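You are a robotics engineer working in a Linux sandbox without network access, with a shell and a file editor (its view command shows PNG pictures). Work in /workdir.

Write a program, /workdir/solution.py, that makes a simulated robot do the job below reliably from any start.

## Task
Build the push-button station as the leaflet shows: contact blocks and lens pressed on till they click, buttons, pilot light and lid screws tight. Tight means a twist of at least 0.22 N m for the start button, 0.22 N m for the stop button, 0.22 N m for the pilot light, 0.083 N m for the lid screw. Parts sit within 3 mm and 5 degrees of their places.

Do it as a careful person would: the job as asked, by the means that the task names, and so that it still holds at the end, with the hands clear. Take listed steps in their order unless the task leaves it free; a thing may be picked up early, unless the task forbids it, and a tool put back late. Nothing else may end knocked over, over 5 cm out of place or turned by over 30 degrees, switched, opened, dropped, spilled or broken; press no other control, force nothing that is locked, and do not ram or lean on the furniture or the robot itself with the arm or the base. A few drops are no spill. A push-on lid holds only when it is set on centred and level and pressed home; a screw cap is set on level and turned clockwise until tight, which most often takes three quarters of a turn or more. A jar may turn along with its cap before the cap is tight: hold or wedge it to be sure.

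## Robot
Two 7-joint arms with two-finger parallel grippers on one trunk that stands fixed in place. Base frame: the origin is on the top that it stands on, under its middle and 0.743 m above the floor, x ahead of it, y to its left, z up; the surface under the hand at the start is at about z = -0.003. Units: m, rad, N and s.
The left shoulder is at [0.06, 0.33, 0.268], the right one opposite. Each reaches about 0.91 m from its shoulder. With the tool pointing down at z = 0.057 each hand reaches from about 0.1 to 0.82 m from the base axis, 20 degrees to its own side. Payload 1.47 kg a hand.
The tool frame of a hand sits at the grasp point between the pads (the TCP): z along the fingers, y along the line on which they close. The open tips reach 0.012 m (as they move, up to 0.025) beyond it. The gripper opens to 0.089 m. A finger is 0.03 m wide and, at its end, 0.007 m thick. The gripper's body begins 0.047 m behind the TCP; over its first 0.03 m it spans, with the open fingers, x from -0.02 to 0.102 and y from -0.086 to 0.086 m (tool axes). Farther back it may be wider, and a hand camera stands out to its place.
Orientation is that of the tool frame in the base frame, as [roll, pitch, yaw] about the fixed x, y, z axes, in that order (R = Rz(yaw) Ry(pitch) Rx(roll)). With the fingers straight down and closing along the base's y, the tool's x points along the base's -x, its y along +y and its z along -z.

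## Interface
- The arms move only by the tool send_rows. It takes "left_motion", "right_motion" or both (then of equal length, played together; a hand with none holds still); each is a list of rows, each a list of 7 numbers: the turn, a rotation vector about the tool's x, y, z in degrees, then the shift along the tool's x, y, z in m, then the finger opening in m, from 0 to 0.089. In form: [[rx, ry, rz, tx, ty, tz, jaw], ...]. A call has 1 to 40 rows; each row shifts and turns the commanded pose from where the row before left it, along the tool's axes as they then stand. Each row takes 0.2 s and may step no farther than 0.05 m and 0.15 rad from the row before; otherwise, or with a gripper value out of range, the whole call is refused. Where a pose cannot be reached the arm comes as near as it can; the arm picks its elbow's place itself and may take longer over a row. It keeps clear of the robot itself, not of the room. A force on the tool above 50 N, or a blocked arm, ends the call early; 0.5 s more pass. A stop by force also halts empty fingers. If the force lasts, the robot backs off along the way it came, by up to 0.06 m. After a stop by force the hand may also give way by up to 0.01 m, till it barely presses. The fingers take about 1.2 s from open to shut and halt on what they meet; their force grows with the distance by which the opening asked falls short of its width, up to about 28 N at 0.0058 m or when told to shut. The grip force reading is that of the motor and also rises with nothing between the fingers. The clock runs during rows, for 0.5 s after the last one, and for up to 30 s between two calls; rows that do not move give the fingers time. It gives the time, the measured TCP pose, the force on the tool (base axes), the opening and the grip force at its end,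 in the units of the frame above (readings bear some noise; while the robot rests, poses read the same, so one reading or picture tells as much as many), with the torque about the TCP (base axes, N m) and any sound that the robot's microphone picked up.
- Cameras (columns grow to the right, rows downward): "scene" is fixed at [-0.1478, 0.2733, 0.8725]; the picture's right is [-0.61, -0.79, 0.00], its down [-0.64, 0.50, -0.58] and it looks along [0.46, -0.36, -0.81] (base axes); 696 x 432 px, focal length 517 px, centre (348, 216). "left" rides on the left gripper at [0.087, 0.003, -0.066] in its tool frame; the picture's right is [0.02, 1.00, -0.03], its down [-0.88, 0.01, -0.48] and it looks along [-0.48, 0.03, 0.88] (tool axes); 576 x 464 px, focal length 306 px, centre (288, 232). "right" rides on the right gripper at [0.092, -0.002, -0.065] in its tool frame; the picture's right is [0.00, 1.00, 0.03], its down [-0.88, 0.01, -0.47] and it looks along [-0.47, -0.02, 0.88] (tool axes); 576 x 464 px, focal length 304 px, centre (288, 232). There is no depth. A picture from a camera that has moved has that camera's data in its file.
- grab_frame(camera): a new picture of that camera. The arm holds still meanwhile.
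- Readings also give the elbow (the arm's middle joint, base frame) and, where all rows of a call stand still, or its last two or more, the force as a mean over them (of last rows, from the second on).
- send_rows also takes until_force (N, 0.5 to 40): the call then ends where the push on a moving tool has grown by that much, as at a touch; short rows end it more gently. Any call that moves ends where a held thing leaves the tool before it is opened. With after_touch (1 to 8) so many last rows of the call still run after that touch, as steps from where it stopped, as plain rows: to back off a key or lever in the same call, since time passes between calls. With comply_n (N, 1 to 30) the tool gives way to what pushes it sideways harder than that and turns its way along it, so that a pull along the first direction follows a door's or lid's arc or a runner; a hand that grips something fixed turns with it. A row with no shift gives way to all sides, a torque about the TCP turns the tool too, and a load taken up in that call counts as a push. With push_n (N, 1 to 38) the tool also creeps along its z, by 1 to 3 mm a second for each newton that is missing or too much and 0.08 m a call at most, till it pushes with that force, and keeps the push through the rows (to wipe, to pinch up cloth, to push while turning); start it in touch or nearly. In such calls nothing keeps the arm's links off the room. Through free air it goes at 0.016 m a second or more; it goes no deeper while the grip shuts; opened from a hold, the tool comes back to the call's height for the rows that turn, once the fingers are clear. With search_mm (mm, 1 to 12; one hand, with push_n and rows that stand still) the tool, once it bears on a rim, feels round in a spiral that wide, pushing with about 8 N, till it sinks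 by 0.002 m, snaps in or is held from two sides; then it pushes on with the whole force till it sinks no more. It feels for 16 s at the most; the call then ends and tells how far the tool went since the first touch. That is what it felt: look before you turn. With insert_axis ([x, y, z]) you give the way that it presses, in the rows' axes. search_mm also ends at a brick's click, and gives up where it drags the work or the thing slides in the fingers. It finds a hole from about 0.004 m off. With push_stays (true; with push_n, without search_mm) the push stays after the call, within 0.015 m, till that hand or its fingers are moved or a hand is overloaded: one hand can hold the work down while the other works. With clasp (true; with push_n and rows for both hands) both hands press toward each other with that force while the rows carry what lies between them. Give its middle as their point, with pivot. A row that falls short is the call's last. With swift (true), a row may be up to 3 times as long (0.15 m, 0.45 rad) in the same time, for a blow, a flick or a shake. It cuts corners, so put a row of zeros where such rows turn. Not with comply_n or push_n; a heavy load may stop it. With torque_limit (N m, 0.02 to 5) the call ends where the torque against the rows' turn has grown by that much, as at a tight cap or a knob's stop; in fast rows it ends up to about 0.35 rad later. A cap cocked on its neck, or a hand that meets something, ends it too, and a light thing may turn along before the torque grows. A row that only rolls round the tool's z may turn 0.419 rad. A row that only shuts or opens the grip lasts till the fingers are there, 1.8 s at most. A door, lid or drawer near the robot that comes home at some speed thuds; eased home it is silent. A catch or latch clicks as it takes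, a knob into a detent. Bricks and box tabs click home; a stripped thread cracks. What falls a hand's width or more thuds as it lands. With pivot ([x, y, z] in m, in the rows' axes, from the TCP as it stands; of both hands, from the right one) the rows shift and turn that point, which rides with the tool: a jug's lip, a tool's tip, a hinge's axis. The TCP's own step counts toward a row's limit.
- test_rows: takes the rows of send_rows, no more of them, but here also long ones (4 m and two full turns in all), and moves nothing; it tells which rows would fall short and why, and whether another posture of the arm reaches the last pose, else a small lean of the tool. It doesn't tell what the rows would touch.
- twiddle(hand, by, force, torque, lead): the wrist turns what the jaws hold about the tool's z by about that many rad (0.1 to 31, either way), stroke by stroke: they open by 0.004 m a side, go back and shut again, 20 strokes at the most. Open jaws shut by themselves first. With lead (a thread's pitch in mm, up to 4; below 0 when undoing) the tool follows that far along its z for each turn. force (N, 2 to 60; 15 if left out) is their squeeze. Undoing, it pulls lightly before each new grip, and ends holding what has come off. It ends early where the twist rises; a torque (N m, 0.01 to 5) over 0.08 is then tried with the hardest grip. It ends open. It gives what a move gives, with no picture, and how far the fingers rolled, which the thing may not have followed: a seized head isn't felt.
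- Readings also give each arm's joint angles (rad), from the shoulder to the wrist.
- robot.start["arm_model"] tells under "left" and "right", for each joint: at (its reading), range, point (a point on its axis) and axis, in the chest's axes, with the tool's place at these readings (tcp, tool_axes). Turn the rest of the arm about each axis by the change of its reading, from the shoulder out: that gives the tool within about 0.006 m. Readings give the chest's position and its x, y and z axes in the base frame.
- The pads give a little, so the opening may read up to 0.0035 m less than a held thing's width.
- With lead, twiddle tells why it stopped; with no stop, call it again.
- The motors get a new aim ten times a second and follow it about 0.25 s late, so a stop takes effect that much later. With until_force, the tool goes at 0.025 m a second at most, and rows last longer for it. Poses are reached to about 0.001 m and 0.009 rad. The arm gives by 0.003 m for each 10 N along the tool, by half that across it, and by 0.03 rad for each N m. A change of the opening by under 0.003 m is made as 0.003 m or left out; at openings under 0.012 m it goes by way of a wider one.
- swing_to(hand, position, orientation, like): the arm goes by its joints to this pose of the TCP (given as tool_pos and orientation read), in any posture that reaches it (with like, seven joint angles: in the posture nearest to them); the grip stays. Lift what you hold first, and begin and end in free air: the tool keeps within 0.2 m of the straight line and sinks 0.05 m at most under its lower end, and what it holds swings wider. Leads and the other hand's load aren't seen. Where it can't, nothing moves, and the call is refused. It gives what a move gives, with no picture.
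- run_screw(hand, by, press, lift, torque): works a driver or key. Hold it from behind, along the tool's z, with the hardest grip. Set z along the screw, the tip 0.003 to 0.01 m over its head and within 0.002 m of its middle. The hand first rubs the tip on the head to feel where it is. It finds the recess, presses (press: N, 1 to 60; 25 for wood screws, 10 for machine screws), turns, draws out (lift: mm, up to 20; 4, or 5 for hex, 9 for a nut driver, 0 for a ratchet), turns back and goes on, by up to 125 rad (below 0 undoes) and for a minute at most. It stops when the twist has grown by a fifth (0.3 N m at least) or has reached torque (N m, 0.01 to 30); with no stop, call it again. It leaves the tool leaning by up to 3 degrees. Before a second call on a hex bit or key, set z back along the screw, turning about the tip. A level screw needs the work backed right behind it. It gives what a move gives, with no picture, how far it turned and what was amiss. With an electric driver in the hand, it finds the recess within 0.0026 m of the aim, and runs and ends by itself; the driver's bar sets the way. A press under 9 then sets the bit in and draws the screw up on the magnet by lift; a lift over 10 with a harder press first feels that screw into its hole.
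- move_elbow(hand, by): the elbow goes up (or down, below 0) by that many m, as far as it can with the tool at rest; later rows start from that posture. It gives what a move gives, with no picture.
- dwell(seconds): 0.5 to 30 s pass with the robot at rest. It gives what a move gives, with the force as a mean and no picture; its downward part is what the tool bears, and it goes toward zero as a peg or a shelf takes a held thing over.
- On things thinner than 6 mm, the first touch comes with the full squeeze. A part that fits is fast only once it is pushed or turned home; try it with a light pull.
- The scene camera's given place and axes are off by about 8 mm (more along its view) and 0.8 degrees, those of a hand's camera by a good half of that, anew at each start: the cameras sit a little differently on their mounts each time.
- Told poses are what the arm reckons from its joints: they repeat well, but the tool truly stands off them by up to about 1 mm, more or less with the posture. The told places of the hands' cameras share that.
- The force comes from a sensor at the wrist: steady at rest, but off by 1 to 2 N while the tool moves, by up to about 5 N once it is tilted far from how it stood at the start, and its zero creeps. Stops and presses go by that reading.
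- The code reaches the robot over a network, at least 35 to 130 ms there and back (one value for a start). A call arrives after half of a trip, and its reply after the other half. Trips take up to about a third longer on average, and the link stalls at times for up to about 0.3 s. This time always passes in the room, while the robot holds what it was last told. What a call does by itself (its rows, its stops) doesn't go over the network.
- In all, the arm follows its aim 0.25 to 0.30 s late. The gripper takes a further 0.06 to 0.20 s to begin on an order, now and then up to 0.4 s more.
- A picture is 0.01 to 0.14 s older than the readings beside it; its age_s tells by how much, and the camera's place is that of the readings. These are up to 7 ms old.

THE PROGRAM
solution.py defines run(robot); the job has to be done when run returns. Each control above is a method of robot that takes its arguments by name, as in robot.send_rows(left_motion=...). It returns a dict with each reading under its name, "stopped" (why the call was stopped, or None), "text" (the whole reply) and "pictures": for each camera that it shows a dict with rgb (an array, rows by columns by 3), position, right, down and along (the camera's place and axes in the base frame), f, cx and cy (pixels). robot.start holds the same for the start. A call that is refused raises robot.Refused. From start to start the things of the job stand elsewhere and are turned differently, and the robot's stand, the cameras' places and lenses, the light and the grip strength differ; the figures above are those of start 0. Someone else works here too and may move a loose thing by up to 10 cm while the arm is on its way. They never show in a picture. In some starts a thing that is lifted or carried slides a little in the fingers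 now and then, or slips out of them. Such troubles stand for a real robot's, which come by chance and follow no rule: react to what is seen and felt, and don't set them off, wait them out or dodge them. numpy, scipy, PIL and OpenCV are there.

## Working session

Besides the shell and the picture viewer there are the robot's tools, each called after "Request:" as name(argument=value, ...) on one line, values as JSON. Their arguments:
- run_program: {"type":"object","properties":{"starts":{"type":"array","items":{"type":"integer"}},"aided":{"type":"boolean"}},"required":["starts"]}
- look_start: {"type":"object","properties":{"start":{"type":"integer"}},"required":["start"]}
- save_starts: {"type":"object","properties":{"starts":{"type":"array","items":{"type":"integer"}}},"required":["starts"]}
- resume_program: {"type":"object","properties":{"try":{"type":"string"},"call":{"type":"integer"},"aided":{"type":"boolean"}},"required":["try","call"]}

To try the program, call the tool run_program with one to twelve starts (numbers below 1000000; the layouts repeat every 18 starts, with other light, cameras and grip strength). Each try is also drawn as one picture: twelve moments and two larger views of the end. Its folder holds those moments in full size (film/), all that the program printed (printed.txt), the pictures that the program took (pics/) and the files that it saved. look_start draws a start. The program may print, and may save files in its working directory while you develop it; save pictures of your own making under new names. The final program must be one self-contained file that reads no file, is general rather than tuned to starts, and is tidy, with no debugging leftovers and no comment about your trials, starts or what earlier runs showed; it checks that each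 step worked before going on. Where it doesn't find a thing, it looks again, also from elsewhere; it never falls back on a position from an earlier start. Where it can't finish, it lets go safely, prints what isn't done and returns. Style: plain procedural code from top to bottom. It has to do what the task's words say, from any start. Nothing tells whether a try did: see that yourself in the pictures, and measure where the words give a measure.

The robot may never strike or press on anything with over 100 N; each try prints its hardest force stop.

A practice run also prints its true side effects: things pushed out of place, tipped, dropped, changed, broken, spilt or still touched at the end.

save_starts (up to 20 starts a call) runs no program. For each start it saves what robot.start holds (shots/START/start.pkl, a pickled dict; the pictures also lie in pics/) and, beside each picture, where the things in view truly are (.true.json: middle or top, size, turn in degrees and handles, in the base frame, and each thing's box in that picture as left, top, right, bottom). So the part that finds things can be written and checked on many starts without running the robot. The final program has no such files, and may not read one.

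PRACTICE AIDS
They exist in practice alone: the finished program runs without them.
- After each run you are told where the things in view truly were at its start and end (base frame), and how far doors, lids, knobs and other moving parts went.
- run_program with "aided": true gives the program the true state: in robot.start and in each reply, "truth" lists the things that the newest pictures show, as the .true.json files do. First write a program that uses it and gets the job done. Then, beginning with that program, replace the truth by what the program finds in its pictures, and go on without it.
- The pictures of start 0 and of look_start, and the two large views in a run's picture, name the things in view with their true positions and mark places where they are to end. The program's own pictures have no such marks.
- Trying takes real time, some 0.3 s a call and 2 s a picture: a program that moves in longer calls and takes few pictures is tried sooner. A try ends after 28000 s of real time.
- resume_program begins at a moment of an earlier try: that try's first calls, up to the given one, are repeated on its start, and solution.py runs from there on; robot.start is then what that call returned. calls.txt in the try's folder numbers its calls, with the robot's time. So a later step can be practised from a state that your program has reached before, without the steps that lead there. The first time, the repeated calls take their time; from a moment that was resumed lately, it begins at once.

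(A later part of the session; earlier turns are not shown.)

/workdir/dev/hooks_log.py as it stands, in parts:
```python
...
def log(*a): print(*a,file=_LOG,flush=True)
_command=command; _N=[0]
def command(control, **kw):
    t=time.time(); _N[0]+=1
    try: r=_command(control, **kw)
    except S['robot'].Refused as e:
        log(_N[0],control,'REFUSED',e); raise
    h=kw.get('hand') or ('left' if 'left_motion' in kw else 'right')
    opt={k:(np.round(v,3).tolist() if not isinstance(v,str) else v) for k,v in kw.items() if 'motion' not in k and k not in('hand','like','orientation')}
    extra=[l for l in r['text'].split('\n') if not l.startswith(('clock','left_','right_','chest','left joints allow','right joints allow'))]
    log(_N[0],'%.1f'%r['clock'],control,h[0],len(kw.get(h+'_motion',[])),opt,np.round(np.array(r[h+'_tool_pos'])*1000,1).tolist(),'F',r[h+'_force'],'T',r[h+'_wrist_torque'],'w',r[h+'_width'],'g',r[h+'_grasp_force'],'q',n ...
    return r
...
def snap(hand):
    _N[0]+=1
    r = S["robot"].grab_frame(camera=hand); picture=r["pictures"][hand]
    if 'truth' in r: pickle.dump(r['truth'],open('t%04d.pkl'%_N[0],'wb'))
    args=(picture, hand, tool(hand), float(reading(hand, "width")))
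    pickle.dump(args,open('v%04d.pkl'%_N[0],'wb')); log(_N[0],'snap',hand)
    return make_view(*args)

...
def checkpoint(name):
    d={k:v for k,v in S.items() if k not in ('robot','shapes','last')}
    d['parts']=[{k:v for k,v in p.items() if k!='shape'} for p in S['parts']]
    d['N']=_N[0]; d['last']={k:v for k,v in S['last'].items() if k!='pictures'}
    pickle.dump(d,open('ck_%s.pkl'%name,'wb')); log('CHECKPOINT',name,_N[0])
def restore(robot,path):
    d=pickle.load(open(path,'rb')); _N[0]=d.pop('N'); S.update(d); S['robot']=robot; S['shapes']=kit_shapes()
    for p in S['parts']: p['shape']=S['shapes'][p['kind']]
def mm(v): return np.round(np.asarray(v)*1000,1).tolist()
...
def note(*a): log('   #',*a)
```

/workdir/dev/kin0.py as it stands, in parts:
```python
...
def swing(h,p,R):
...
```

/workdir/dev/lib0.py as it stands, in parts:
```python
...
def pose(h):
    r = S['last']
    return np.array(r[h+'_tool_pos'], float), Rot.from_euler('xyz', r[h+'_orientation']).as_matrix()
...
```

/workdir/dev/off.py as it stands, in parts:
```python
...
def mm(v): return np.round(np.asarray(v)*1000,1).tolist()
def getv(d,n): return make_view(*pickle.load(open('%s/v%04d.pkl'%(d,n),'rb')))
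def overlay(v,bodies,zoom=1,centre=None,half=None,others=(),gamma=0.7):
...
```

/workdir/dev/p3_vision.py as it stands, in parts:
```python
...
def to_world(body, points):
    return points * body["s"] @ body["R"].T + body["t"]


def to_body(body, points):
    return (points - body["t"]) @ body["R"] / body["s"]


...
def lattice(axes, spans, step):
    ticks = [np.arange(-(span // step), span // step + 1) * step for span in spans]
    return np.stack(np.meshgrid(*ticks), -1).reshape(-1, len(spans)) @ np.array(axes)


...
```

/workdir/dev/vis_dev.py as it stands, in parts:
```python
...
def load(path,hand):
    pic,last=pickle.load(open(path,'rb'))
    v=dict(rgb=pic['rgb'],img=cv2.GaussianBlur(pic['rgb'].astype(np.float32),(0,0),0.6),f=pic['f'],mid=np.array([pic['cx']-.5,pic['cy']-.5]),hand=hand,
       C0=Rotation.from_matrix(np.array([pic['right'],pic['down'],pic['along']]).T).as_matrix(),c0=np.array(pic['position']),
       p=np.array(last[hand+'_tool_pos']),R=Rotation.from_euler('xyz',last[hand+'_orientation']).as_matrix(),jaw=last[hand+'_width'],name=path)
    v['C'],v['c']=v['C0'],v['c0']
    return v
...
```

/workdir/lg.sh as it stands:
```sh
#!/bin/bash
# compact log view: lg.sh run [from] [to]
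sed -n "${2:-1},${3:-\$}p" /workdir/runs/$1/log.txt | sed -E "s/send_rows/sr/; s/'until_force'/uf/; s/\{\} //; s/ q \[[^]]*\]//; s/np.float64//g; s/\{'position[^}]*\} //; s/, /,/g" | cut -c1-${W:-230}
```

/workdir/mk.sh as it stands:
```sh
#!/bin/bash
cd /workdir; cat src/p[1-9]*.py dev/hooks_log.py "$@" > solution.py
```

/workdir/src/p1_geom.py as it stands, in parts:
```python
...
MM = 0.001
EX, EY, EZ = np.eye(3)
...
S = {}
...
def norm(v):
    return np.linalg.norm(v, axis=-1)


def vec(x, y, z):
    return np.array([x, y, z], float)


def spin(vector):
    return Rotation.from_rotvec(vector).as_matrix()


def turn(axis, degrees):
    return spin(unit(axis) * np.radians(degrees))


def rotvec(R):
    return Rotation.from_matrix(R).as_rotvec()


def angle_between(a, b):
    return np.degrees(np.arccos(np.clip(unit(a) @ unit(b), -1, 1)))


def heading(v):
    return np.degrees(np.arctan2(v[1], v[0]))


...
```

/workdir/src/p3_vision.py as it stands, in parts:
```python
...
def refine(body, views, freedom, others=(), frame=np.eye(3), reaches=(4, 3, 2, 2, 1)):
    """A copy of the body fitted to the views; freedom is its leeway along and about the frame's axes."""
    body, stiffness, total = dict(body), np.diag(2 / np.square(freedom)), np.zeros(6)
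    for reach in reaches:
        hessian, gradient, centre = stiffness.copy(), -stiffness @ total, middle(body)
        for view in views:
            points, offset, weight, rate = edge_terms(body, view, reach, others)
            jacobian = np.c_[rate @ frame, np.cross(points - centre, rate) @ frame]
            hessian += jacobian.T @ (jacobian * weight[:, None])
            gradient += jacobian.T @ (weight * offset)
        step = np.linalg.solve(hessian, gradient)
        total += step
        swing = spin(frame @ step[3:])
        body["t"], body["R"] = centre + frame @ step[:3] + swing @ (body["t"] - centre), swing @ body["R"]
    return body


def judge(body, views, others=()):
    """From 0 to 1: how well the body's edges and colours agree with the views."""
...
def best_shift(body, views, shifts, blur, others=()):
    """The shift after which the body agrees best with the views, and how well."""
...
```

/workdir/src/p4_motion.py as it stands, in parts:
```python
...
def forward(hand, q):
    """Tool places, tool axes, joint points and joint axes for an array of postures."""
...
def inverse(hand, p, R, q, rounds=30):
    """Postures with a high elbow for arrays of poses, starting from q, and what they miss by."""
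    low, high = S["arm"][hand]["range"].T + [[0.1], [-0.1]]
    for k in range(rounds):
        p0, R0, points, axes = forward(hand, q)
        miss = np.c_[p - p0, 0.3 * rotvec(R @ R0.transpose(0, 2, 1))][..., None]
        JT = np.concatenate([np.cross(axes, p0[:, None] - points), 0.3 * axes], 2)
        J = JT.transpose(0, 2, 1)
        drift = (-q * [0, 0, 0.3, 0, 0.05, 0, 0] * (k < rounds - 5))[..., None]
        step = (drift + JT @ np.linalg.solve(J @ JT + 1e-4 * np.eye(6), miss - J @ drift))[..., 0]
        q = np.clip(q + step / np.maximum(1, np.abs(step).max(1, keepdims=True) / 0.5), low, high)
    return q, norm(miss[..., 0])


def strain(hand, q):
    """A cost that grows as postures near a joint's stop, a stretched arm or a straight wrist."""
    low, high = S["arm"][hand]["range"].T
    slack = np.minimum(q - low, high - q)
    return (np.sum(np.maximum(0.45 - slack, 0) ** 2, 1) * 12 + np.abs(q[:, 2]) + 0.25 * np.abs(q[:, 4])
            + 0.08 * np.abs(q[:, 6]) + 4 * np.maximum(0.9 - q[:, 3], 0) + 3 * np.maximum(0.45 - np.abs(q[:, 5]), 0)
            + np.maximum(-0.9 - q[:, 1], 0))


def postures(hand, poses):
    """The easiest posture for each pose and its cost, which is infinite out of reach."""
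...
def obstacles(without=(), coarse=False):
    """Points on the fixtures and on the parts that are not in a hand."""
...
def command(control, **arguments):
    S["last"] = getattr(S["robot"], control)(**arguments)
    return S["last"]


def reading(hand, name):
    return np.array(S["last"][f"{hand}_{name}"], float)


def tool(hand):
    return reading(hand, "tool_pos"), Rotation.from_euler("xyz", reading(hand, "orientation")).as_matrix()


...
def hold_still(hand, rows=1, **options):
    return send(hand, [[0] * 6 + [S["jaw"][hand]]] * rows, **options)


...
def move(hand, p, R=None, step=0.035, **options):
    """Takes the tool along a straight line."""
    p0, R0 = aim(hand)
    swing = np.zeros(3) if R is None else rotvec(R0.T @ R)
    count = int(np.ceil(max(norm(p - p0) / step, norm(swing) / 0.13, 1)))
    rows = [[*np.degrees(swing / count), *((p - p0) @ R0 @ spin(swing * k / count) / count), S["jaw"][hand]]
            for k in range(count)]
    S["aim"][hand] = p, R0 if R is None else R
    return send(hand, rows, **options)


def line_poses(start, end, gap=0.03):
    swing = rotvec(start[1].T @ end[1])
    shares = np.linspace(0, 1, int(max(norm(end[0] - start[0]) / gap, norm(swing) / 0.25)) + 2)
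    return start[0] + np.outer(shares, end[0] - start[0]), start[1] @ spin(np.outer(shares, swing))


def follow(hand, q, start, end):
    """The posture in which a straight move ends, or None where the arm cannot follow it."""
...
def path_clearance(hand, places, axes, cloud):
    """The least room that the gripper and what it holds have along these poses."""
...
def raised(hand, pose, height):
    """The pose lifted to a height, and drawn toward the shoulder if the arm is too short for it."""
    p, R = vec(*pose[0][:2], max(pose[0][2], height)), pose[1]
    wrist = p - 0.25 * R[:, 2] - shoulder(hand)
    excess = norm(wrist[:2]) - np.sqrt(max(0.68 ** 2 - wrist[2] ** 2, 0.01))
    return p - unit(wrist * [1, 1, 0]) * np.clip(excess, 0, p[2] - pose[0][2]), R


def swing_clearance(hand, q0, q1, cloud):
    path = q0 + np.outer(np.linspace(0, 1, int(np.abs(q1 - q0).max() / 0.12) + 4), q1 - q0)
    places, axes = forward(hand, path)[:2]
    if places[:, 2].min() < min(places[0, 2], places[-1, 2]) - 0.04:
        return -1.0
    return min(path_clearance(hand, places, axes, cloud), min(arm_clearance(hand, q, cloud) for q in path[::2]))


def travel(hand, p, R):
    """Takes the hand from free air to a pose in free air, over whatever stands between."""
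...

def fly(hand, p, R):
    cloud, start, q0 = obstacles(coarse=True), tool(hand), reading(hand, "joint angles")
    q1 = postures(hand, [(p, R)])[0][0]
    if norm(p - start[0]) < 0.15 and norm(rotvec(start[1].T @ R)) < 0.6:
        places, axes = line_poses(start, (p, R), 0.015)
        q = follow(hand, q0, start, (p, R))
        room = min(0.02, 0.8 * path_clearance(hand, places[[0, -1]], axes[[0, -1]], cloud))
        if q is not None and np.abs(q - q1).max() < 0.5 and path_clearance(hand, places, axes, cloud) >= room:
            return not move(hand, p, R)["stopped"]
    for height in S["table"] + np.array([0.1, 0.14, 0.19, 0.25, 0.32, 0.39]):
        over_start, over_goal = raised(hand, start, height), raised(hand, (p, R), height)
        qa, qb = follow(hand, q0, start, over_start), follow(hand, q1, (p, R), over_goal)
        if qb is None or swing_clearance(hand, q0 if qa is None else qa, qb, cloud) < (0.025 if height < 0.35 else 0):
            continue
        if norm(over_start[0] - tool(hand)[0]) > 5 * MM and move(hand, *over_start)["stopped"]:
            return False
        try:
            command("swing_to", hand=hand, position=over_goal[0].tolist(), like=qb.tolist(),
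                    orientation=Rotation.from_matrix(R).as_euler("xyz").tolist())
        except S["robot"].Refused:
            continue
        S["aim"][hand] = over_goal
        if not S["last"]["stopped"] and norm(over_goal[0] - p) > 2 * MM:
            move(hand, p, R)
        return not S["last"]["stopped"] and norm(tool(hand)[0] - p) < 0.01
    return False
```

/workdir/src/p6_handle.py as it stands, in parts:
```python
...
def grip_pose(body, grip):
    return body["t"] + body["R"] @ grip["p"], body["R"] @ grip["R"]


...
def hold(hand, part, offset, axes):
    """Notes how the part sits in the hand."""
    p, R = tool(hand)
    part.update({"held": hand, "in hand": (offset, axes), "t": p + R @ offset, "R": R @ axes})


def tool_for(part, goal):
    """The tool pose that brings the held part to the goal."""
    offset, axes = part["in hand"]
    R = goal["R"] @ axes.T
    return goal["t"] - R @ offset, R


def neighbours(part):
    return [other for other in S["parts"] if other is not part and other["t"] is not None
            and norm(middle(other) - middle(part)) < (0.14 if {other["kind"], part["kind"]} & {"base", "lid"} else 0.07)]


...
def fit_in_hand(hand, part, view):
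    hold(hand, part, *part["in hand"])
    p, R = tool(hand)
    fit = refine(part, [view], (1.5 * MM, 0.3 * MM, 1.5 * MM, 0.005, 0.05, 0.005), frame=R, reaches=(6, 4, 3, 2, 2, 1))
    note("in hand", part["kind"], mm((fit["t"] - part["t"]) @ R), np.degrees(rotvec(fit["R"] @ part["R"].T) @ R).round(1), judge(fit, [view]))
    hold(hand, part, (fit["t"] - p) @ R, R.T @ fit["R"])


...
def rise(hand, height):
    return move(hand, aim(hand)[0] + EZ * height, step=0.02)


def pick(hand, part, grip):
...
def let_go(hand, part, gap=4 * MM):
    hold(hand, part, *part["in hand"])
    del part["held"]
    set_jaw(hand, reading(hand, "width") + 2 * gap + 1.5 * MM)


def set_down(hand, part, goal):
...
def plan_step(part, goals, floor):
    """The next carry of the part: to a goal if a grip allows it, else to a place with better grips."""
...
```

```bash
cd /workdir && python - <<'EOF'
p=open('src/p4_motion.py').read()
p=p.replace('''    low, high = S["arm"][hand]["range"].T + [[0.1], [-0.1]]
''','''    low, high = S["arm"][hand]["range"].T + [[0.1], [-0.1]]
    low[5] = 0.15
''')
p=p.replace('''4 * np.maximum(0.9 - q[:, 3], 0) + 3 * np.maximum(0.45 - np.abs(q[:, 5]), 0)
            + np.maximum(-0.9 - q[:, 1], 0))''','''4 * np.maximum(0.9 - q[:, 3], 0) + 3 * np.maximum(0.45 - q[:, 5], 0)
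            + np.maximum(-0.9 - q[:, 1], 0) + np.maximum(np.abs(q[:, 4]) - 1.3, 0))''')
i=p.index('def fly(')
p=p[:i]+'''def swing(hand, q, pose, splits=2):
    """Goes by the joints to a posture; a swing that is refused is tried in halves."""
    try:
        command("swing_to", hand=hand, position=pose[0].tolist(), like=q.tolist(),
                orientation=Rotation.from_matrix(pose[1]).as_euler("xyz").tolist())
    except S["robot"].Refused:
        half = (reading(hand, "joint angles") + q) / 2
        between = [value[0] for value in forward(hand, half[None])[:2]]
        return splits > 0 and swing(hand, half, between, splits - 1) and swing(hand, q, pose, splits - 1)
    S["aim"][hand] = pose
    return not S["last"]["stopped"]


def fly(hand, p, R):
    cloud, start, q0 = obstacles(coarse=True), tool(hand), reading(hand, "joint angles")
    q1 = postures(hand, [(p, R)])[0][0]
    if norm(p - start[0]) < 0.15 and norm(rotvec(start[1].T @ R)) < 0.6:
        places, axes = line_poses(start, (p, R), 0.015)
        q = follow(hand, q0, start, (p, R))
        room = min(0.02, 0.8 * path_clearance(hand, places[[0, -1]], axes[[0, -1]], cloud))
        if q is not None and np.abs(q - q1).max() < 0.5 and path_clearance(hand, places, axes, cloud) >= room:
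            return not move(hand, p, R)["stopped"]
    for height in S["table"] + np.array([0.09, 0.12, 0.15, 0.19, 0.25, 0.32, 0.39]):
        over_start, over_goal = raised(hand, tool(hand), height), raised(hand, (p, R), height)
        q0 = reading(hand, "joint angles")
        qa, qb = follow(hand, q0, tool(hand), over_start), follow(hand, q1, (p, R), over_goal)
        if qb is None or swing_clearance(hand, q0 if qa is None else qa, qb, cloud) < (0.018 if height < 0.35 else 0):
            continue
        if norm(over_start[0] - tool(hand)[0]) > 5 * MM and move(hand, *over_start)["stopped"]:
            return False
        if swing(hand, qb, over_goal):
            if norm(over_goal[0] - p) > 2 * MM:
                move(hand, p, R)
            return not S["last"]["stopped"] and norm(tool(hand)[0] - p) < 0.01
        if S["last"]["stopped"]:
            return False
    return False
'''
p=p.replace("swing = np.zeros(3) if R is None else rotvec(R0.T @ R)","twist = np.zeros(3) if R is None else rotvec(R0.T @ R)").replace("norm(swing) / 0.13","norm(twist) / 0.13").replace("np.degrees(swing / count)","np.degrees(twist / count)").replace("spin(swing * k / count)","spin(twist * k / count)")
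p=p.replace("swing = rotvec(start[1].T @ end[1])","twist = rotvec(start[1].T @ end[1])").replace("norm(swing) / 0.25","norm(twist) / 0.25").replace("np.outer(shares, swing)","np.outer(shares, twist)")
open('src/p4_motion.py','w').write(p)
p=open('src/p3_vision.py').read()
p=p.replace("swing = spin(frame","change = spin(frame").replace('+ swing @ (body["t"] - centre), swing @ body["R"]','+ change @ (body["t"] - centre), change @ body["R"]')
open('src/p3_vision.py','w').write(p)
p=open('dev/hooks_log.py').read()
p=p.replace("log(_N[0],'%.1f'%r['clock'],","extra=[l.replace('the force on the tool changed by as much as was asked','TOUCH').replace(\"; the commanded pose now lies on the row's line, as far along as the tool got\",'') for l in extra]\n    log(_N[0],'%.1f/%.0f'%(r['clock'],time.time()-_T0),").replace("_command=command;","_T0=time.time(); _command=command;").replace("log(_N[0],'snap',hand)","log(_N[0],'snap',hand,'%.0f'%(time.time()-_T0))")
open('dev/hooks_log.py','w').write(p)
EOF
cat > dev/x.py <<'EOF'

def seat(part,x,y,z,yaw=0):
    base=S['parts'][0]
    return {"kind":part['kind'],"shape":part['shape'],"t":to_world(base,vec(x,y,z)*MM),"R":base['R']@turn(EZ,yaw),"yaw":yaw}
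def bring(part,goals,floor):
    for k in range(4):
        t=time.process_time()
        (cost,hand,grip,goal),last=plan_step(part,goals,floor)
        note('plan',part['kind'],round(cost,2),hand,last,mm(grip['p']),'lean',round(angle_between(grip_pose(part,grip)[1][:,2],-EZ)),mm(goal['t']),round(time.process_time()-t,1))
        assert pick(hand,part,grip) and reading(hand,'width')>grip['width']-0.004
        if last: return hand,goal
        assert set_down(hand,part,goal)
def fit_station(view,held):
    base,lid=S['parts'][:2]; main=lid if 'seat' in lid else base
    others=[p for p in S['parts'] if p is not main and p is not base and ('seat' in p or p is held) and (main is base or p is held or p['seat'][2]>40)]
    b=dict(main); b['t']=b['t']+best_shift(b,[view],lattice([EX,EY],[4*MM]*2,0.8*MM),1.5,others)[0]
    fit=refine(b,[view],(0.003,0.003,0.0005,0.001,0.001,0.02),others,reaches=(6,4,3,2,2,1))
    note('station',mm(fit['t']-main['t']),np.degrees(rotvec(fit['R']@main['R'].T)).round(2),judge(fit,[view],others))
    base['R']=turn(EZ,heading(fit['R'][:,0])); base['t']=fit['t']-(EZ*24.1*MM*S['scale'] if main is lid else 0)
    for p in S['parts']:
        if 'seat' in p: s=seat(p,*p['seat']); p['t'],p['R']=s['t'],s['R']
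def where(hand,part):
    hold(hand,part,*part['in hand']); return mm(to_body(S['parts'][0],part['t']))
def over(part,x,y,z,yaws,floor,high,low):
    hand,goal=bring(part,[seat(part,x,y,z,k) for k in yaws],(EZ,floor*MM*S['scale'])); yaw=goal['yaw']
    assert travel(hand,*tool_for(part,seat(part,x,y,high,yaw)))
    view=snap(hand); fit_in_hand(hand,part,view); fit_station(view,part)
    move(hand,*tool_for(part,seat(part,x,y,low+3,yaw)),step=0.01,until_force=8)
    return hand,yaw
def probe(hand,part,x,y,zs,yaw,fmax):
    for z in zs:
        r=move(hand,*tool_for(part,seat(part,x,y,z,yaw))); note(z,where(hand,part))
        if r[hand+'_force'][2]>fmax: break
def finish(hand,part,s,gap=0.002):
    let_go(hand,part,gap); rise(hand,0.06); part['seat']=s; st=seat(part,*s); part['t'],part['R']=st['t'],st['R']; view=snap(hand); fit_station(view,None)
    fit=refine(part,[view],(0.002,0.002,0.002,0.03,0.03,0.03),neighbours(part))
    note('placed',mm(to_body(S['parts'][0],fit['t'])),judge(fit,[view],neighbours(part)))
EOF
cat > dev/e7.py <<'EOF'
def run(robot):
    restore(robot,'/workdir/runs/011_start0/ck_survey.pkl')
    P=S['parts']
    part=P[3]; x=-39
    hand,yaw=over(part,x,4,3.6,(0,180),22,60,11)
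    r=move(hand,*tool_for(part,seat(part,x,4,6,yaw)),step=2*MM); note(where(hand,part))
    hold_still(hand,6,push_n=36); note(where(hand,part))
    hold_still(hand,1)
    finish(hand,part,(x,4,3.6,yaw))
    for part,x in ((P[8],-98.5),(P[9],98.5)):
        hand,yaw=over(part,x,-9,7,(0,180),5,60,24)
        probe(hand,part,x,-9,[23,20,16,12,9,7.5,6,4.5,3,1.5],yaw,12); snap(hand)
        hold_still(hand,6,push_n=20); note(where(hand,part))
        finish(hand,part,(x,-9,7,yaw))
    checkpoint('grommets')
    part=P[1]
    hand,yaw=over(part,0,0,24.1,(0,),10,75,56); snap(hand)
    probe(hand,part,0,0,[54,48,40,32,29,27,25.5,24,22.5,21],yaw,12); snap(hand)
    hold_still(hand,6,push_n=20); note(where(hand,part))
    finish(hand,part,(0,0,24.1,yaw),0.006)
    checkpoint('lid')
EOF
./mk.sh dev/x.py dev/e7.py
```

```text
(no output)
```

Request:
resume_program(try="011_start0", call=58, aided=true)

```text
start 0: the program crashed; ended at 215 s after 81 calls; force stops 0; side effects: none; picture: runs/014_start0/film.png
truly, at the start (base frame, m): button box base middle [0.339, -0.104, 0.024], turned -98.0 degrees; cable grommet middle [0.334, 0.081, 0.006], turned -97.0 degrees; blanking grommet middle [0.457, -0.252, 0.006], turned -76.0 degrees; button box lid middle [0.373, 0.236, 0.015], turned -158.0 degrees; green legend plate middle [0.515, -0.371, -0.001], turned 177.0 degrees; red legend plate middle [0.384, -0.471, -0.001], turned -113.0 degrees; white legend plate middle [0.262, -0.249, -0.001], turned -119.0 degrees; green contact block middle [0.375, -0.3, 0.003], turned 163.0 degrees; green contact block middle [0.223, 0.121, 0.003], turned 79.0 degrees; red contact block middle [0.477, 0.1, 0.003], turned 89.0 degrees; red contact block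 middle [0.445, -0.141, 0.003], turned 160.0 degrees; white contact block middle [0.186, 0.012, 0.003], turned 127.0 degrees; blue contact block middle [0.429, -0.046, 0.003], turned -178.0 degrees; start button middle [0.209, -0.556, 0.013], turned -30.0 degrees; stop button middle [0.431, -0.365, 0.014], turned -80.0 degrees; pilot light middle [0.159, -0.406, 0.013], turned 155.0 degrees
truly, at the end (base frame, m): button box base middle [0.341, -0.102, 0.024], turned -98.0 degrees; cable grommet middle [0.277, 0.084, 0.006], turned -120.0 degrees; blanking grommet middle [0.457, -0.252, 0.006], turned -76.0 degrees; button box lid middle [0.373, 0.236, 0.015], turned -158.0 degrees; red legend plate middle [0.384, -0.471, -0.001], turned -113.0 degrees; white legend plate middle [0.262, -0.249, -0.001], turned -119.0 degrees; green contact block middle [0.375, -0.3, 0.003], turned 163.0 degrees; green contact block middle [0.35, -0.065, 0.019], turned 82.0 degrees; white contact block middle [0.186, 0.012, 0.003], turned 127.0 degrees; stop button middle [0.431, -0.365, 0.014], turned -80.0 degrees; pilot light middle [0.159, -0.406, 0.013], turned 155.0 degrees; amber lens middle [0.181, 0.155, 0.004], turned 25.0 degrees
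Traceback (most recent call last):
  File "solution.py", line 1454, in run
    hand,yaw=over(part,x,-9,7,(0,180),5,60,24)
             ~~~~^^^^^^^^^^^^^^^^^^^^^^^^^^^^^
  File "solution.py", line 1431, in over
    hand,goal=bring(part,[seat(part,x,y,z,k) for k in yaws],(EZ,floor*MM*S['scale'])); yaw=goal['yaw']
    ^^^^^^^^^
TypeError: cannot unpack non-iterable NoneType object
```

```bash
cd /workdir; W=330 ./lg.sh 014_start0 | sed -E 's/ T \[[^]]*\]//'
```

```text
   # plan green block 2.48 left False [-21.9,0.0,32.4] lean 56 [136.0,86.0,-2.5] 0.6
59 98.8/3 swing_to l 0 [220.2,106.6,89.8] F [0.3,0.7,0.1] w 0.0884 g 0.1
60 snap left 4
   # settle green block [0.5,-0.2,0.0] [-0.   0.  -0.6] 0.7704610278631218
61 100.2/4 sr l 1 [220.5,106.9,70.2] F [0.1,0.9,0.3] w 0.0472 g 0.1
62 102.6/6 sr l 5 {uf: 8} [220.7,106.7,24.8] F [0.0,0.8,0.1] w 0.0472 g 0.0
63 104.0/7 sr l 1 [220.7,106.8,24.8] F [-0.1,0.8,0.4] w 0.0352 g 27.9
64 105.2/8 sr l 3 [220.4,106.5,74.9] F [-0.4,0.4,-0.2] w 0.0352 g 28.0
65 106.0/8 sr l 1 [220.6,107.0,87.7] F [0.0,1.1,0.3] w 0.0352 g 27.7
66 swing_to REFUSED it found no way there; nothing moved
67 108.3/11 swing_to l 0 [178.5,94.0,82.3] F [0.2,0.6,-0.1] w 0.0352 g 28.2
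68 110.7/13 swing_to l 0 [146.9,66.8,87.5] F [0.2,0.4,-0.4] w 0.0352 g 27.6
69 111.4/14 sr l 1 [147.0,67.5,69.7] F [0.4,0.4,-0.1] w 0.0352 g 27.9
70 snap left 14
   # in hand green block [-0.3,-0.2,0.4] [ 0.1 -0.2 -0.1] 0.6316773136004787
71 113.6/16 sr l 4 {uf: 8.0} [146.9,67.3,32.9] F [0.4,0.4,-0.1] w 0.0352 g 28.0
72 115.3/18 sr l 6 {uf: 4.0} [147.4,66.8,30.0] F [0.5,0.5,0.6] w 0.0352 g 28.3 stopped in row 6 (left hand): TOUCH
73 116.3/18 sr l 1 [147.4,66.9,30.0] F [0.2,0.5,0.0] w 0.0452 g 0.0
74 117.5/19 sr l 3 [146.9,66.5,90.4] F [0.2,0.6,0.1] w 0.0452 g 0.1
   # plan green block 2.08 right True [0.0,-4.0,46.5] lean 0 [347.2,-66.6,0.9] 0.3
75 121.5/21 swing_to l 0 [118.5,664.8,348.3] F [0.1,0.5,0.0] w 0.0452 g 0.1
76 125.3/23 swing_to r 0 [139.9,88.4,146.8] F [0.2,0.6,0.0] w 0.0888 g 0.1
77 127.6/24 sr r 2 [141.0,88.0,108.8] F [0.1,0.2,0.1] w 0.0228 g 0.0
78 snap right 25
   # settle green block [-0.2,-1.7,-0.7] [-0.  -0.   0.1] 0.7751816131572926
79 128.4/25 sr r 1 [139.6,87.0,88.1] F [0.1,0.2,-0.3] w 0.0228 g 0.1
80 130.9/26 sr r 5 {uf: 8} [139.2,86.4,43.1] F [0.7,0.7,0.1] w 0.0228 g 0.0
81 132.3/27 sr r 1 [139.3,86.5,43.5] F [0.4,0.9,0.2] w 0.0112 g 28.5
82 133.5/28 sr r 3 [139.0,85.8,93.5] F [0.0,0.4,-0.3] w 0.0112 g 28.2
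83 137.7/32 swing_to r 0 [343.4,-65.9,102.2] F [0.0,0.3,-0.1] w 0.0112 g 28.1
84 snap right 33
   # in hand green block [-0.1,-0.0,0.1] [-0.1  0.7  0. ] 0.45686131837348926
   # station [-0.6,-1.1,-0.0] [-0.   -0.    0.02] 0.48477587467127703
85 140.2/35 sr r 5 {uf: 8} [342.1,-66.6,57.9] F [0.4,0.3,0.0] w 0.0112 g 27.6
86 141.6/36 sr r 4 [342.1,-66.7,50.2] F [0.0,0.6,-0.3] w 0.0112 g 27.4
   # [-39.1,4.1,6.2]
87 143.4/38 sr r 6 {'push_n': 36} [345.6,-64.0,46.9] F [-7.0,-7.5,35.6] w 0.0112 g 27.7 heard: snap
   # [-42.7,7.5,2.8]
88 144.2/39 sr r 1 [345.6,-63.9,46.9] F [-6.9,-7.2,35.3] w 0.0112 g 27.7
89 146.2/41 sr r 1 [345.5,-63.8,46.8] F [0.0,0.6,-0.3] w 0.0164 g 0.1
90 147.4/41 sr r 3 [342.6,-67.0,90.5] F [0.4,0.2,-0.3] w 0.0164 g 0.1
91 snap right 42
   # station [1.7,1.6,-0.1] [ 0.01 -0.    0.1 ] 0.45756274718821627
   # placed [-39.1,3.3,4.6] 0.6174675445398221
   # plan black grommet 0.23 right False [-0.0,0.0,25.8] lean 0 [276.0,82.0,-3.2] 2.2
92 152.4/46 swing_to r 0 [333.1,81.5,87.7] F [0.1,0.4,-0.2] w 0.0164 g 0.0
93 snap right 47
   # settle black grommet [0.1,-0.9,-0.2] [-0.  0.  0.] 0.6788151256803382
94 153.9/48 sr r 1 [332.8,79.7,68.2] F [-0.1,0.4,-0.2] w 0.0352 g 0.0
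95 156.2/49 sr r 5 {uf: 8} [333.4,79.9,22.7] F [0.1,0.4,-0.1] w 0.0352 g 0.1
96 157.4/50 sr r 1 [333.4,79.9,22.5] F [0.2,0.3,-0.2] w 0.0236 g 27.5
97 158.6/51 sr r 3 [333.3,79.9,72.6] F [0.1,0.4,-0.1] w 0.0236 g 27.7
98 160.0/53 sr r 4 [275.7,81.3,62.5] F [0.3,0.1,-0.3] w 0.0236 g 27.4
99 snap right 53
   # in hand black grommet [-0.5,-0.1,0.2] [ 0.  -0.1 -0. ] 0.42607703605995156
100 162.1/55 sr r 4 {uf: 8.0} [275.7,82.1,26.3] F [0.0,0.4,0.1] w 0.0236 g 27.9
101 164.2/57 sr r 7 {uf: 4.0} [275.7,82.2,22.6] F [0.3,0.3,0.6] w 0.0236 g 27.8 stopped in row 7 (right hand): TOUCH
102 165.1/58 sr r 1 [275.7,82.1,22.5] F [0.3,0.3,0.2] w 0.0328 g 0.0
103 166.3/59 sr r 3 [275.9,82.4,82.8] F [0.5,0.2,0.0] w 0.0328 g 0.1
   # plan black grommet 0.2 right False [0.0,0.0,25.8] lean 0 [276.0,82.0,-3.2] 2.0
104 169.6/62 sr r 1 [276.0,82.1,87.5] F [0.3,0.3,0.0] w 0.0356 g 0.0
105 snap right 63
   # settle black grommet [0.2,0.4,0.0] [-0.   0.  -0.1] 0.6975693516915642
106 170.5/63 sr r 1 [275.5,83.1,67.8] F [0.7,0.3,-0.1] w 0.0356 g 0.0
107 172.8/65 sr r 5 {uf: 8} [275.3,82.8,22.9] F [0.2,0.5,-0.2] w 0.0356 g 0.1
108 174.0/66 sr r 1 [275.2,82.7,22.8] F [0.1,0.6,-0.2] w 0.0232 g 27.9
109 175.2/67 sr r 3 [275.4,82.8,72.5] F [0.3,0.1,-0.3] w 0.0232 g 28.0
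110 176.0/68 sr r 1 [276.1,82.1,63.0] F [0.5,0.4,0.1] w 0.0232 g 27.9
111 snap right 68
   # in hand black grommet [-0.6,-0.0,0.3] [ 0.  -0.6 -0. ] 0.49859100406040086
112 178.1/71 sr r 4 {uf: 8.0} [276.1,82.3,26.4] F [0.3,0.6,0.0] w 0.0232 g 27.7
113 180.1/73 sr r 7 {uf: 4.0} [276.0,82.2,22.9] F [0.1,0.0,0.2] w 0.0232 g 28.4 stopped in row 7 (right hand): TOUCH
114 181.0/73 sr r 1 [276.0,82.1,22.8] F [0.2,0.4,0.0] w 0.0328 g 0.0
115 182.2/74 sr r 3 [276.1,82.1,83.0] F [0.1,0.8,-0.2] w 0.0328 g 0.0
   # plan black grommet 0.2 right False [0.0,0.0,25.8] lean 0 [276.0,82.0,-3.2] 2.0
116 185.5/77 sr r 1 [276.2,81.9,87.6] F [0.4,0.6,-0.4] w 0.0356 g 0.0
117 snap right 78
   # settle black grommet [0.4,0.5,0.0] [ 0.  -0.  -0.5] 0.7487915190347945
118 186.4/78 sr r 1 [276.0,82.6,67.8] F [0.4,0.1,-0.4] w 0.0356 g 0.1
119 188.8/80 sr r 5 {uf: 8} [275.9,82.6,22.7] F [0.3,0.5,-0.1] w 0.0356 g 0.0
120 190.2/81 sr r 1 [275.9,82.6,22.7] F [0.1,0.3,0.3] w 0.0236 g 27.8
121 191.3/82 sr r 3 [275.8,82.4,72.7] F [0.4,0.3,-0.3] w 0.0236 g 17.7
122 192.1/83 sr r 1 [276.7,81.8,62.4] F [0.2,0.3,-0.1] w 0.0232 g 27.6
123 snap right 83
   # in hand black grommet [-0.6,0.0,0.4] [ 0.  -0.4 -0. ] 0.4496605938831146
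124 194.2/86 sr r 4 {uf: 8.0} [275.8,81.9,26.1] F [0.3,0.5,-0.2] w 0.0232 g 28.0
125 196.0/87 sr r 6 {uf: 4.0} [275.9,82.0,22.5] F [0.0,0.5,0.3] w 0.0232 g 28.3 stopped in row 6 (right hand): TOUCH
126 197.2/88 sr r 1 [275.9,82.0,22.5] F [-0.1,0.4,-0.1] w 0.0328 g 0.1
127 198.3/89 sr r 3 [276.0,81.7,83.1] F [0.0,0.6,-0.4] w 0.0328 g 0.1
   # plan black grommet 0.2 right False [0.0,0.0,25.8] lean 0 [276.0,82.0,-3.2] 2.0
128 201.6/92 sr r 1 [275.1,81.9,87.8] F [0.1,0.5,-0.4] w 0.0356 g 0.1
129 snap right 93
   # settle black grommet [0.1,0.6,0.0] [-0.  0.  0.] 0.7432895363012328
130 202.5/93 sr r 1 [276.1,83.2,67.8] F [-0.1,0.3,0.0] w 0.0356 g 0.1
131 204.9/95 sr r 5 {uf: 8} [275.6,82.6,22.7] F [0.1,0.7,0.0] w 0.0356 g 0.0
132 206.2/96 sr r 1 [275.5,82.5,22.8] F [0.2,0.5,-0.2] w 0.0232 g 27.9
133 207.4/97 sr r 3 [275.4,82.3,73.0] F [-0.3,0.6,-0.4] w 0.0232 g 28.1
134 208.2/98 sr r 1 [276.6,81.7,62.7] F [0.2,0.4,-0.4] w 0.0232 g 28.5
135 snap right 98
   # in hand black grommet [-0.5,-0.0,0.2] [ 0.  -0.2 -0. ] 0.44303321877070173
136 210.3/101 sr r 4 {uf: 8.0} [275.7,82.3,25.5] F [0.0,0.5,-0.5] w 0.0232 g 28.3
137 212.2/102 sr r 6 {uf: 4.0} [276.2,82.1,22.8] F [-0.2,0.2,0.4] w 0.0232 g 27.2 stopped in row 6 (right hand): TOUCH
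138 213.3/103 sr r 1 [276.1,82.1,22.7] F [0.0,0.3,0.0] w 0.0328 g 0.0
139 214.5/104 sr r 3 [276.3,82.2,82.5] F [0.1,0.4,-0.4] w 0.0328 g 0.0
```

```bash
cd /workdir
cat > dev/e7.py <<'EOF'
def press(hand,part,f):
    hold_still(hand,6,push_n=f); note(where(hand,part))
    hold_still(hand,6,push_n=1); note(where(hand,part))
def run(robot):
    restore(robot,'/workdir/runs/011_start0/ck_survey.pkl')
    P=S['parts']
    for part,x in ((P[8],-98.5),(P[9],98.5)):
        hand,yaw=over(part,x,-9,7,(0,180),11,60,24)
        probe(hand,part,x,-9,[23,20,16,12,9,7.5,6,4.5,3,1.5],yaw,12); snap(hand)
        press(hand,part,20)
        finish(hand,part,(x,-9,7,yaw))
    checkpoint('grommets')
    part=P[1]
    hand,yaw=over(part,0,0,24.1,(0,),10,75,56); snap(hand)
    probe(hand,part,0,0,[54,48,40,32,29,27,25.5,24,22.5,21],yaw,12); snap(hand)
    press(hand,part,20)
    finish(hand,part,(0,0,24.1,yaw),0.006)
    checkpoint('lid')
EOF
./mk.sh dev/x.py dev/e7.py
```

```text
(no output)
```

Request:
resume_program(try="011_start0", call=58, aided=true)

```text
start 0: the program ran to its end; ended at 176 s after 74 calls; force stops 0; side effects: none; picture: runs/015_start0/film.png
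truly, at the start (base frame, m): button box base middle [0.339, -0.104, 0.024], turned -98.0 degrees; cable grommet middle [0.334, 0.081, 0.006], turned -97.0 degrees; blanking grommet middle [0.457, -0.252, 0.006], turned -76.0 degrees; button box lid middle [0.373, 0.236, 0.015], turned -158.0 degrees; green legend plate middle [0.515, -0.371, -0.001], turned 177.0 degrees; red legend plate middle [0.384, -0.471, -0.001], turned -113.0 degrees; white legend plate middle [0.262, -0.249, -0.001], turned -119.0 degrees; green contact block middle [0.375, -0.3, 0.003], turned 163.0 degrees; green contact block middle [0.223, 0.121, 0.003], turned 79.0 degrees; red contact block middle [0.477, 0.1, 0.003], turned 89.0 degrees; red contact block middle [0.445, -0.141, 0.003], turned 160.0 degrees; white contact block middle [0.186, 0.012, 0.003], turned 127.0 degrees; blue contact block middle [0.429, -0.046, 0.003], turned -178.0 degrees; start button middle [0.209, -0.556, 0.013], turned -30.0 degrees; stop button middle [0.431, -0.365, 0.014], turned -80.0 degrees; pilot light middle [0.159, -0.406, 0.013], turned 155.0 degrees
truly, at the end (base frame, m): button box base middle [0.337, -0.102, 0.024], turned -98.0 degrees; cable grommet middle [0.342, -0.005, 0.012], turned -98.0 degrees; blanking grommet middle [0.314, -0.195, 0.012], turned 82.0 degrees; button box lid middle [0.335, -0.108, 0.053], turned -98.0 degrees; green legend plate middle [0.515, -0.371, -0.001], turned 177.0 degrees; red legend plate middle [0.384, -0.471, -0.001], turned -113.0 degrees; white legend plate middle [0.262, -0.249, -0.001], turned -119.0 degrees; green contact block middle [0.375, -0.3, 0.003], turned 163.0 degrees; green contact block middle [0.223, 0.121, 0.003], turned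 79.0 degrees; red contact block middle [0.445, -0.141, 0.003], turned 160.0 degrees; white contact block middle [0.186, 0.012, 0.003], turned 127.0 degrees; blue contact block middle [0.429, -0.046, 0.003], turned -178.0 degrees; start button middle [0.209, -0.556, 0.013], turned -30.0 degrees; stop button middle [0.431, -0.365, 0.014], turned -80.0 degrees; pilot light middle [0.159, -0.406, 0.013], turned 155.0 degrees; amber lens middle [0.181, 0.155, 0.004], turned 25.0 degrees
```

```bash
cd /workdir && W=330 ./lg.sh 015_start0 | sed -E 's/ T \[[^]]*\]//' | grep -v swing_to | awk '/^   # [-0-9.]+ \[/{printf "%s",$0; next}{printf "\n%s",$0}'
```

```text
   # plan black grommet 3.11 left True [0.0,4.0,35.8] lean 0 [342.9,-7.5,4.2] 0.3
60 snap left 3
   # settle black grommet [0.7,0.5,0.5] [-0.  -0.   0.3] 0.5250619567117736
61 97.5/3 sr l 1 [337.8,81.1,78.8] F [0.0,0.1,-0.3] w 0.026 g 0.1
62 99.9/5 sr l 5 {uf: 8} [337.9,81.4,33.5] F [0.1,0.1,0.1] w 0.0256 g 0.0
63 101.3/6 sr l 1 [337.9,81.4,33.6] F [0.1,0.1,0.2] w 0.0136 g 28.0
64 102.4/7 sr l 3 [337.8,81.6,83.1] F [0.0,0.1,-0.1] w 0.0136 g 27.9
65 103.8/8 sr l 3 [346.8,-8.7,91.8] F [0.0,0.2,-0.1] w 0.0136 g 27.7
66 snap left 9
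   # in hand black grommet [0.0,0.2,0.3] [-0.   0.1  0. ] 0.2003208145898361
   # station [0.3,0.2,-0.1] [-0.   -0.   -0.07] 0.5030723667223371
67 105.8/11 sr l 4 {uf: 8} [347.9,-7.7,60.0] F [0.0,0.1,0.1] w 0.0136 g 27.8
68 106.6/12 sr l 1 [347.9,-7.9,56.0] F [-0.1,0.2,0.1] w 0.0136 g 28.2   # 23 [-98.3,-8.7,22.9]
69 107.3/12 sr l 1 [348.0,-7.8,53.7] F [-0.1,0.3,0.1] w 0.0136 g 27.7   # 20 [-98.5,-8.6,20.6]
70 108.1/13 sr l 1 [347.6,-7.5,48.9] F [-0.1,0.4,-0.1] w 0.0136 g 27.9   # 16 [-98.7,-9.0,15.6]
71 108.9/14 sr l 1 [347.7,-8.0,45.3] F [-0.1,0.1,0.0] w 0.0136 g 27.9   # 12 [-98.2,-8.9,11.9]
72 109.7/15 sr l 1 [347.1,-7.3,42.0] F [0.1,0.1,0.0] w 0.0136 g 27.7   # 9 [-98.9,-9.6,8.5]
73 110.4/15 sr l 1 [348.2,-8.1,40.9] F [-0.1,0.1,0.1] w 0.0136 g 27.9   # 7.5 [-98.4,-8.7,7.4]
74 111.2/16 sr l 1 [347.9,-7.8,39.8] F [-0.1,0.0,0.2] w 0.0136 g 27.8   # 6 [-98.6,-9.0,6.3]
75 112.0/17 sr l 1 [347.7,-7.6,39.3] F [0.6,0.0,1.5] w 0.0136 g 27.5   # 4.5 [-98.6,-8.9,5.7]
76 112.7/18 sr l 1 [347.7,-7.8,39.3] F [-1.2,2.1,7.4] w 0.0136 g 27.7   # 3 [-98.5,-9.0,5.8]
77 113.5/19 sr l 1 [347.9,-8.0,39.3] F [-1.7,2.7,9.3] w 0.0136 g 28.1   # 1.5 [-98.3,-8.7,5.8]
78 snap left 19
79 115.3/21 sr l 6 {'push_n': 20} [348.7,-9.3,39.1] F [-3.2,5.7,21.2] w 0.0136 g 27.9
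   # [-97.0,-7.7,5.5]
80 117.1/23 sr l 6 {'push_n': 1} [347.1,-8.1,39.3] F [0.0,0.3,0.1] w 0.0136 g 28.2
   # [-98.1,-9.4,5.7]
81 118.1/24 sr l 1 [347.2,-8.2,39.2] F [0.0,0.2,-0.2] w 0.0188 g 0.1
82 119.3/25 sr l 3 [347.3,-8.0,99.6] F [0.2,0.3,-0.3] w 0.0188 g 0.1
83 snap left 25
   # station [0.3,-0.5,-0.1] [-0.    0.    0.29] 0.5366907556991758
   # placed [-98.4,-8.5,7.3] 0.5690492663463228
   # plan white grommet 3.25 left True [0.0,-4.0,35.8] lean 0 [316.7,-197.5,4.0] 0.3
85 snap left 29
   # settle white grommet [1.1,1.4,0.1] [-0.   0.  -0.4] 0.7051829638236427
86 124.9/30 sr l 1 [452.8,-251.9,78.4] F [-0.1,0.1,0.0] w 0.0256 g 0.1
87 127.2/31 sr l 5 {uf: 8} [452.6,-252.2,33.4] F [-0.2,0.0,0.2] w 0.0256 g 0.0
88 128.6/32 sr l 1 [452.5,-252.0,33.0] F [0.0,-0.2,0.2] w 0.0132 g 27.6
89 129.8/33 sr l 3 [451.8,-251.7,83.1] F [-0.1,0.4,-0.2] w 0.0132 g 27.6
90 131.0/35 sr l 2 [435.5,-227.5,117.6] F [0.3,0.3,0.4] w 0.0132 g 28.1
92 135.9/40 sr l 1 [320.3,-198.2,90.9] F [0.2,0.2,0.1] w 0.0132 g 28.1
93 snap left 41
   # in hand white grommet [0.4,0.1,-0.1] [ 0.   1.1 -0. ] 0.14731656501284268
   # station [-0.5,-0.7,-0.0] [0.   0.01 0.03] 0.5065147436152538
94 137.9/43 sr l 4 {uf: 8} [320.4,-198.6,58.6] F [-0.1,0.3,0.4] w 0.0132 g 27.3
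95 138.7/44 sr l 1 [320.6,-198.8,55.0] F [-0.1,0.2,-0.2] w 0.0132 g 28.0   # 23 [98.7,-9.1,23.1]
96 139.5/44 sr l 1 [320.8,-199.0,51.6] F [-0.1,0.2,0.3] w 0.0132 g 28.5   # 20 [98.8,-8.8,19.6]
97 140.2/45 sr l 1 [320.6,-198.9,48.0] F [-0.1,0.1,0.2] w 0.0132 g 27.6   # 16 [98.7,-9.1,15.9]
98 141.0/46 sr l 1 [320.4,-199.1,44.1] F [0.1,0.5,0.2] w 0.0132 g 27.7   # 12 [98.7,-9.1,11.9]
99 141.8/47 sr l 1 [320.7,-199.3,41.8] F [0.1,0.1,-0.1] w 0.0132 g 27.7   # 9 [98.9,-8.7,9.5]
100 142.6/48 sr l 1 [321.1,-198.7,39.9] F [0.0,0.0,0.1] w 0.0132 g 27.8   # 7.5 [98.5,-8.4,7.6]
101 143.3/49 sr l 1 [320.4,-198.9,38.9] F [0.0,0.5,0.6] w 0.0132 g 28.2   # 6 [98.7,-9.1,6.5]
102 144.1/50 sr l 1 [320.6,-199.2,38.9] F [-0.4,1.3,3.6] w 0.0132 g 27.8   # 4.5 [99.0,-8.8,6.5]
103 144.9/51 sr l 1 [320.6,-199.2,38.9] F [-0.5,0.0,4.6] w 0.0132 g 28.4   # 3 [99.1,-8.8,6.5]
104 145.6/51 sr l 1 [320.7,-199.3,38.9] F [-1.3,1.6,7.9] w 0.0132 g 27.9   # 1.5 [99.2,-8.6,6.5]
105 snap left 52
106 147.5/54 sr l 6 {'push_n': 20} [322.2,-201.8,38.8] F [-2.3,5.2,19.2] w 0.0132 g 28.5
   # [101.7,-6.5,6.4]
107 149.3/57 sr l 6 {'push_n': 1} [320.4,-198.3,39.1] F [-0.1,0.4,1.1] w 0.0132 g 27.5
   # [98.1,-9.1,6.7]
108 150.2/57 sr l 1 [320.3,-198.2,38.9] F [0.3,0.2,0.3] w 0.018 g 0.0
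109 151.4/58 sr l 3 [320.6,-198.3,98.3] F [-0.1,0.4,0.0] w 0.0184 g 0.1
110 snap left 59
   # station [0.2,0.5,0.2] [ 0.01  0.01 -0.11] 0.4685589145907943
   # placed [98.6,-8.8,7.4] 0.4829487716829182
CHECKPOINT grommets 110
   # plan lid 1.23 left True [-0.0,0.0,30.9] lean 0 [338.3,-104.1,20.8] 0.1
112 snap left 61
   # settle lid [0.6,0.1,0.6] [-0.1  0.1 -0. ] 0.7319539017897334
113 155.0/62 sr l 1 [373.1,236.8,73.6] F [0.3,-0.1,0.4] w 0.0688 g 0.1
114 157.4/63 sr l 5 {uf: 8} [373.1,236.8,28.8] F [0.0,0.1,0.4] w 0.0688 g 0.1
115 159.3/65 sr l 1 [372.9,236.8,29.0] F [0.3,0.1,0.4] w 0.0568 g 27.5
116 160.5/67 sr l 3 [373.3,236.7,79.8] F [-0.3,0.1,-1.1] w 0.0568 g 27.3
117 161.5/68 sr l 2 [373.0,236.4,117.2] F [-0.1,0.2,-0.9] w 0.0568 g 28.3
119 165.0/74 sr l 1 [338.5,-104.1,101.2] F [0.2,0.4,-0.6] w 0.0568 g 27.6
120 snap left 74
   # in hand lid [-0.6,-0.0,0.4] [ 0.  -0.7  0.1] 0.1459726064959374
   # station [-3.2,-3.2,0.0] [0. 0. 0.] 0.0
121 166.3/76 sr l 2 {uf: 8} [334.8,-107.0,86.3] F [0.0,0.2,-0.3] w 0.0568 g 27.6
122 snap left 77
123 167.2/78 sr l 1 [335.9,-108.4,84.8] F [-0.8,1.0,5.6] w 0.0568 g 27.6   # 54 [0.7,1.3,57.7]
124 167.9/79 sr l 1 [335.8,-109.2,79.6] F [-0.9,0.0,5.9] w 0.0568 g 28.0   # 48 [1.5,1.3,52.4]
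125 168.7/81 sr l 1 [335.5,-109.7,72.6] F [-1.1,-0.4,7.1] w 0.0564 g 27.9   # 40 [2.2,0.9,45.2]
126 169.5/82 sr l 1 [336.2,-111.3,71.5] F [-4.2,3.8,19.5] w 0.0568 g 27.7   # 32 [4.0,1.6,44.0]
127 snap left 82
128 171.3/86 sr l 6 {'push_n': 20} [336.4,-111.6,71.5] F [-3.5,2.8,19.0] w 0.0568 g 27.6
   # [4.4,1.9,44.0]
129 173.1/89 sr l 6 {'push_n': 1} [335.2,-107.7,71.6] F [0.3,0.0,0.5] w 0.0568 g 27.1
   # [0.6,-0.0,44.1]
130 174.3/90 sr l 1 [335.1,-107.8,71.6] F [0.0,0.3,0.2] w 0.07 g 0.0
131 175.4/91 sr l 3 [335.0,-107.0,131.4] F [-0.2,0.5,-0.2] w 0.07 g 0.0
132 snap left 92
   # station [-0.5,-2.3,0.0] [ 0.   -0.    0.08] 0.13519482146957382
   # placed [-0.7,0.1,25.7] 0.17967842046601104
CHECKPOINT lid 132
```

```bash
cd /workdir && cat > dev/vw.py <<'EOF'
# vw.py run cols scale crop n n n
import sys,pickle,cv2,numpy as np
d='/workdir/runs/'+sys.argv[1]; cols=int(sys.argv[2]); sc=float(sys.argv[3]); crop=sys.argv[4]
ims=[]
for n in sys.argv[5:]:
    im=np.array(pickle.load(open('%s/v%04d.pkl'%(d,int(n)),'rb'))[0]['rgb'],np.uint8)[:,:,::-1]
    im=(255*(im/255.)**0.7).astype(np.uint8)
    if crop!='-':
        x0,y0,x1,y1=map(int,crop.split(',')); im=im[y0:y1,x0:x1]
    im=cv2.resize(im,None,fx=sc,fy=sc,interpolation=cv2.INTER_CUBIC if sc>1 else cv2.INTER_AREA); cv2.putText(im,n,(3,14),0,0.5,(0,255,255),1); ims.append(im)
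while len(ims)%cols: ims.append(ims[0]*0)
cv2.imwrite('/workdir/v/a.png',np.vstack([np.hstack(ims[i:i+cols]) for i in range(0,len(ims),cols)]))
EOF
python dev/vw.py 015_start0 3 0.9 - 66 93 110 112 120 132
```

```text
(no output)
```

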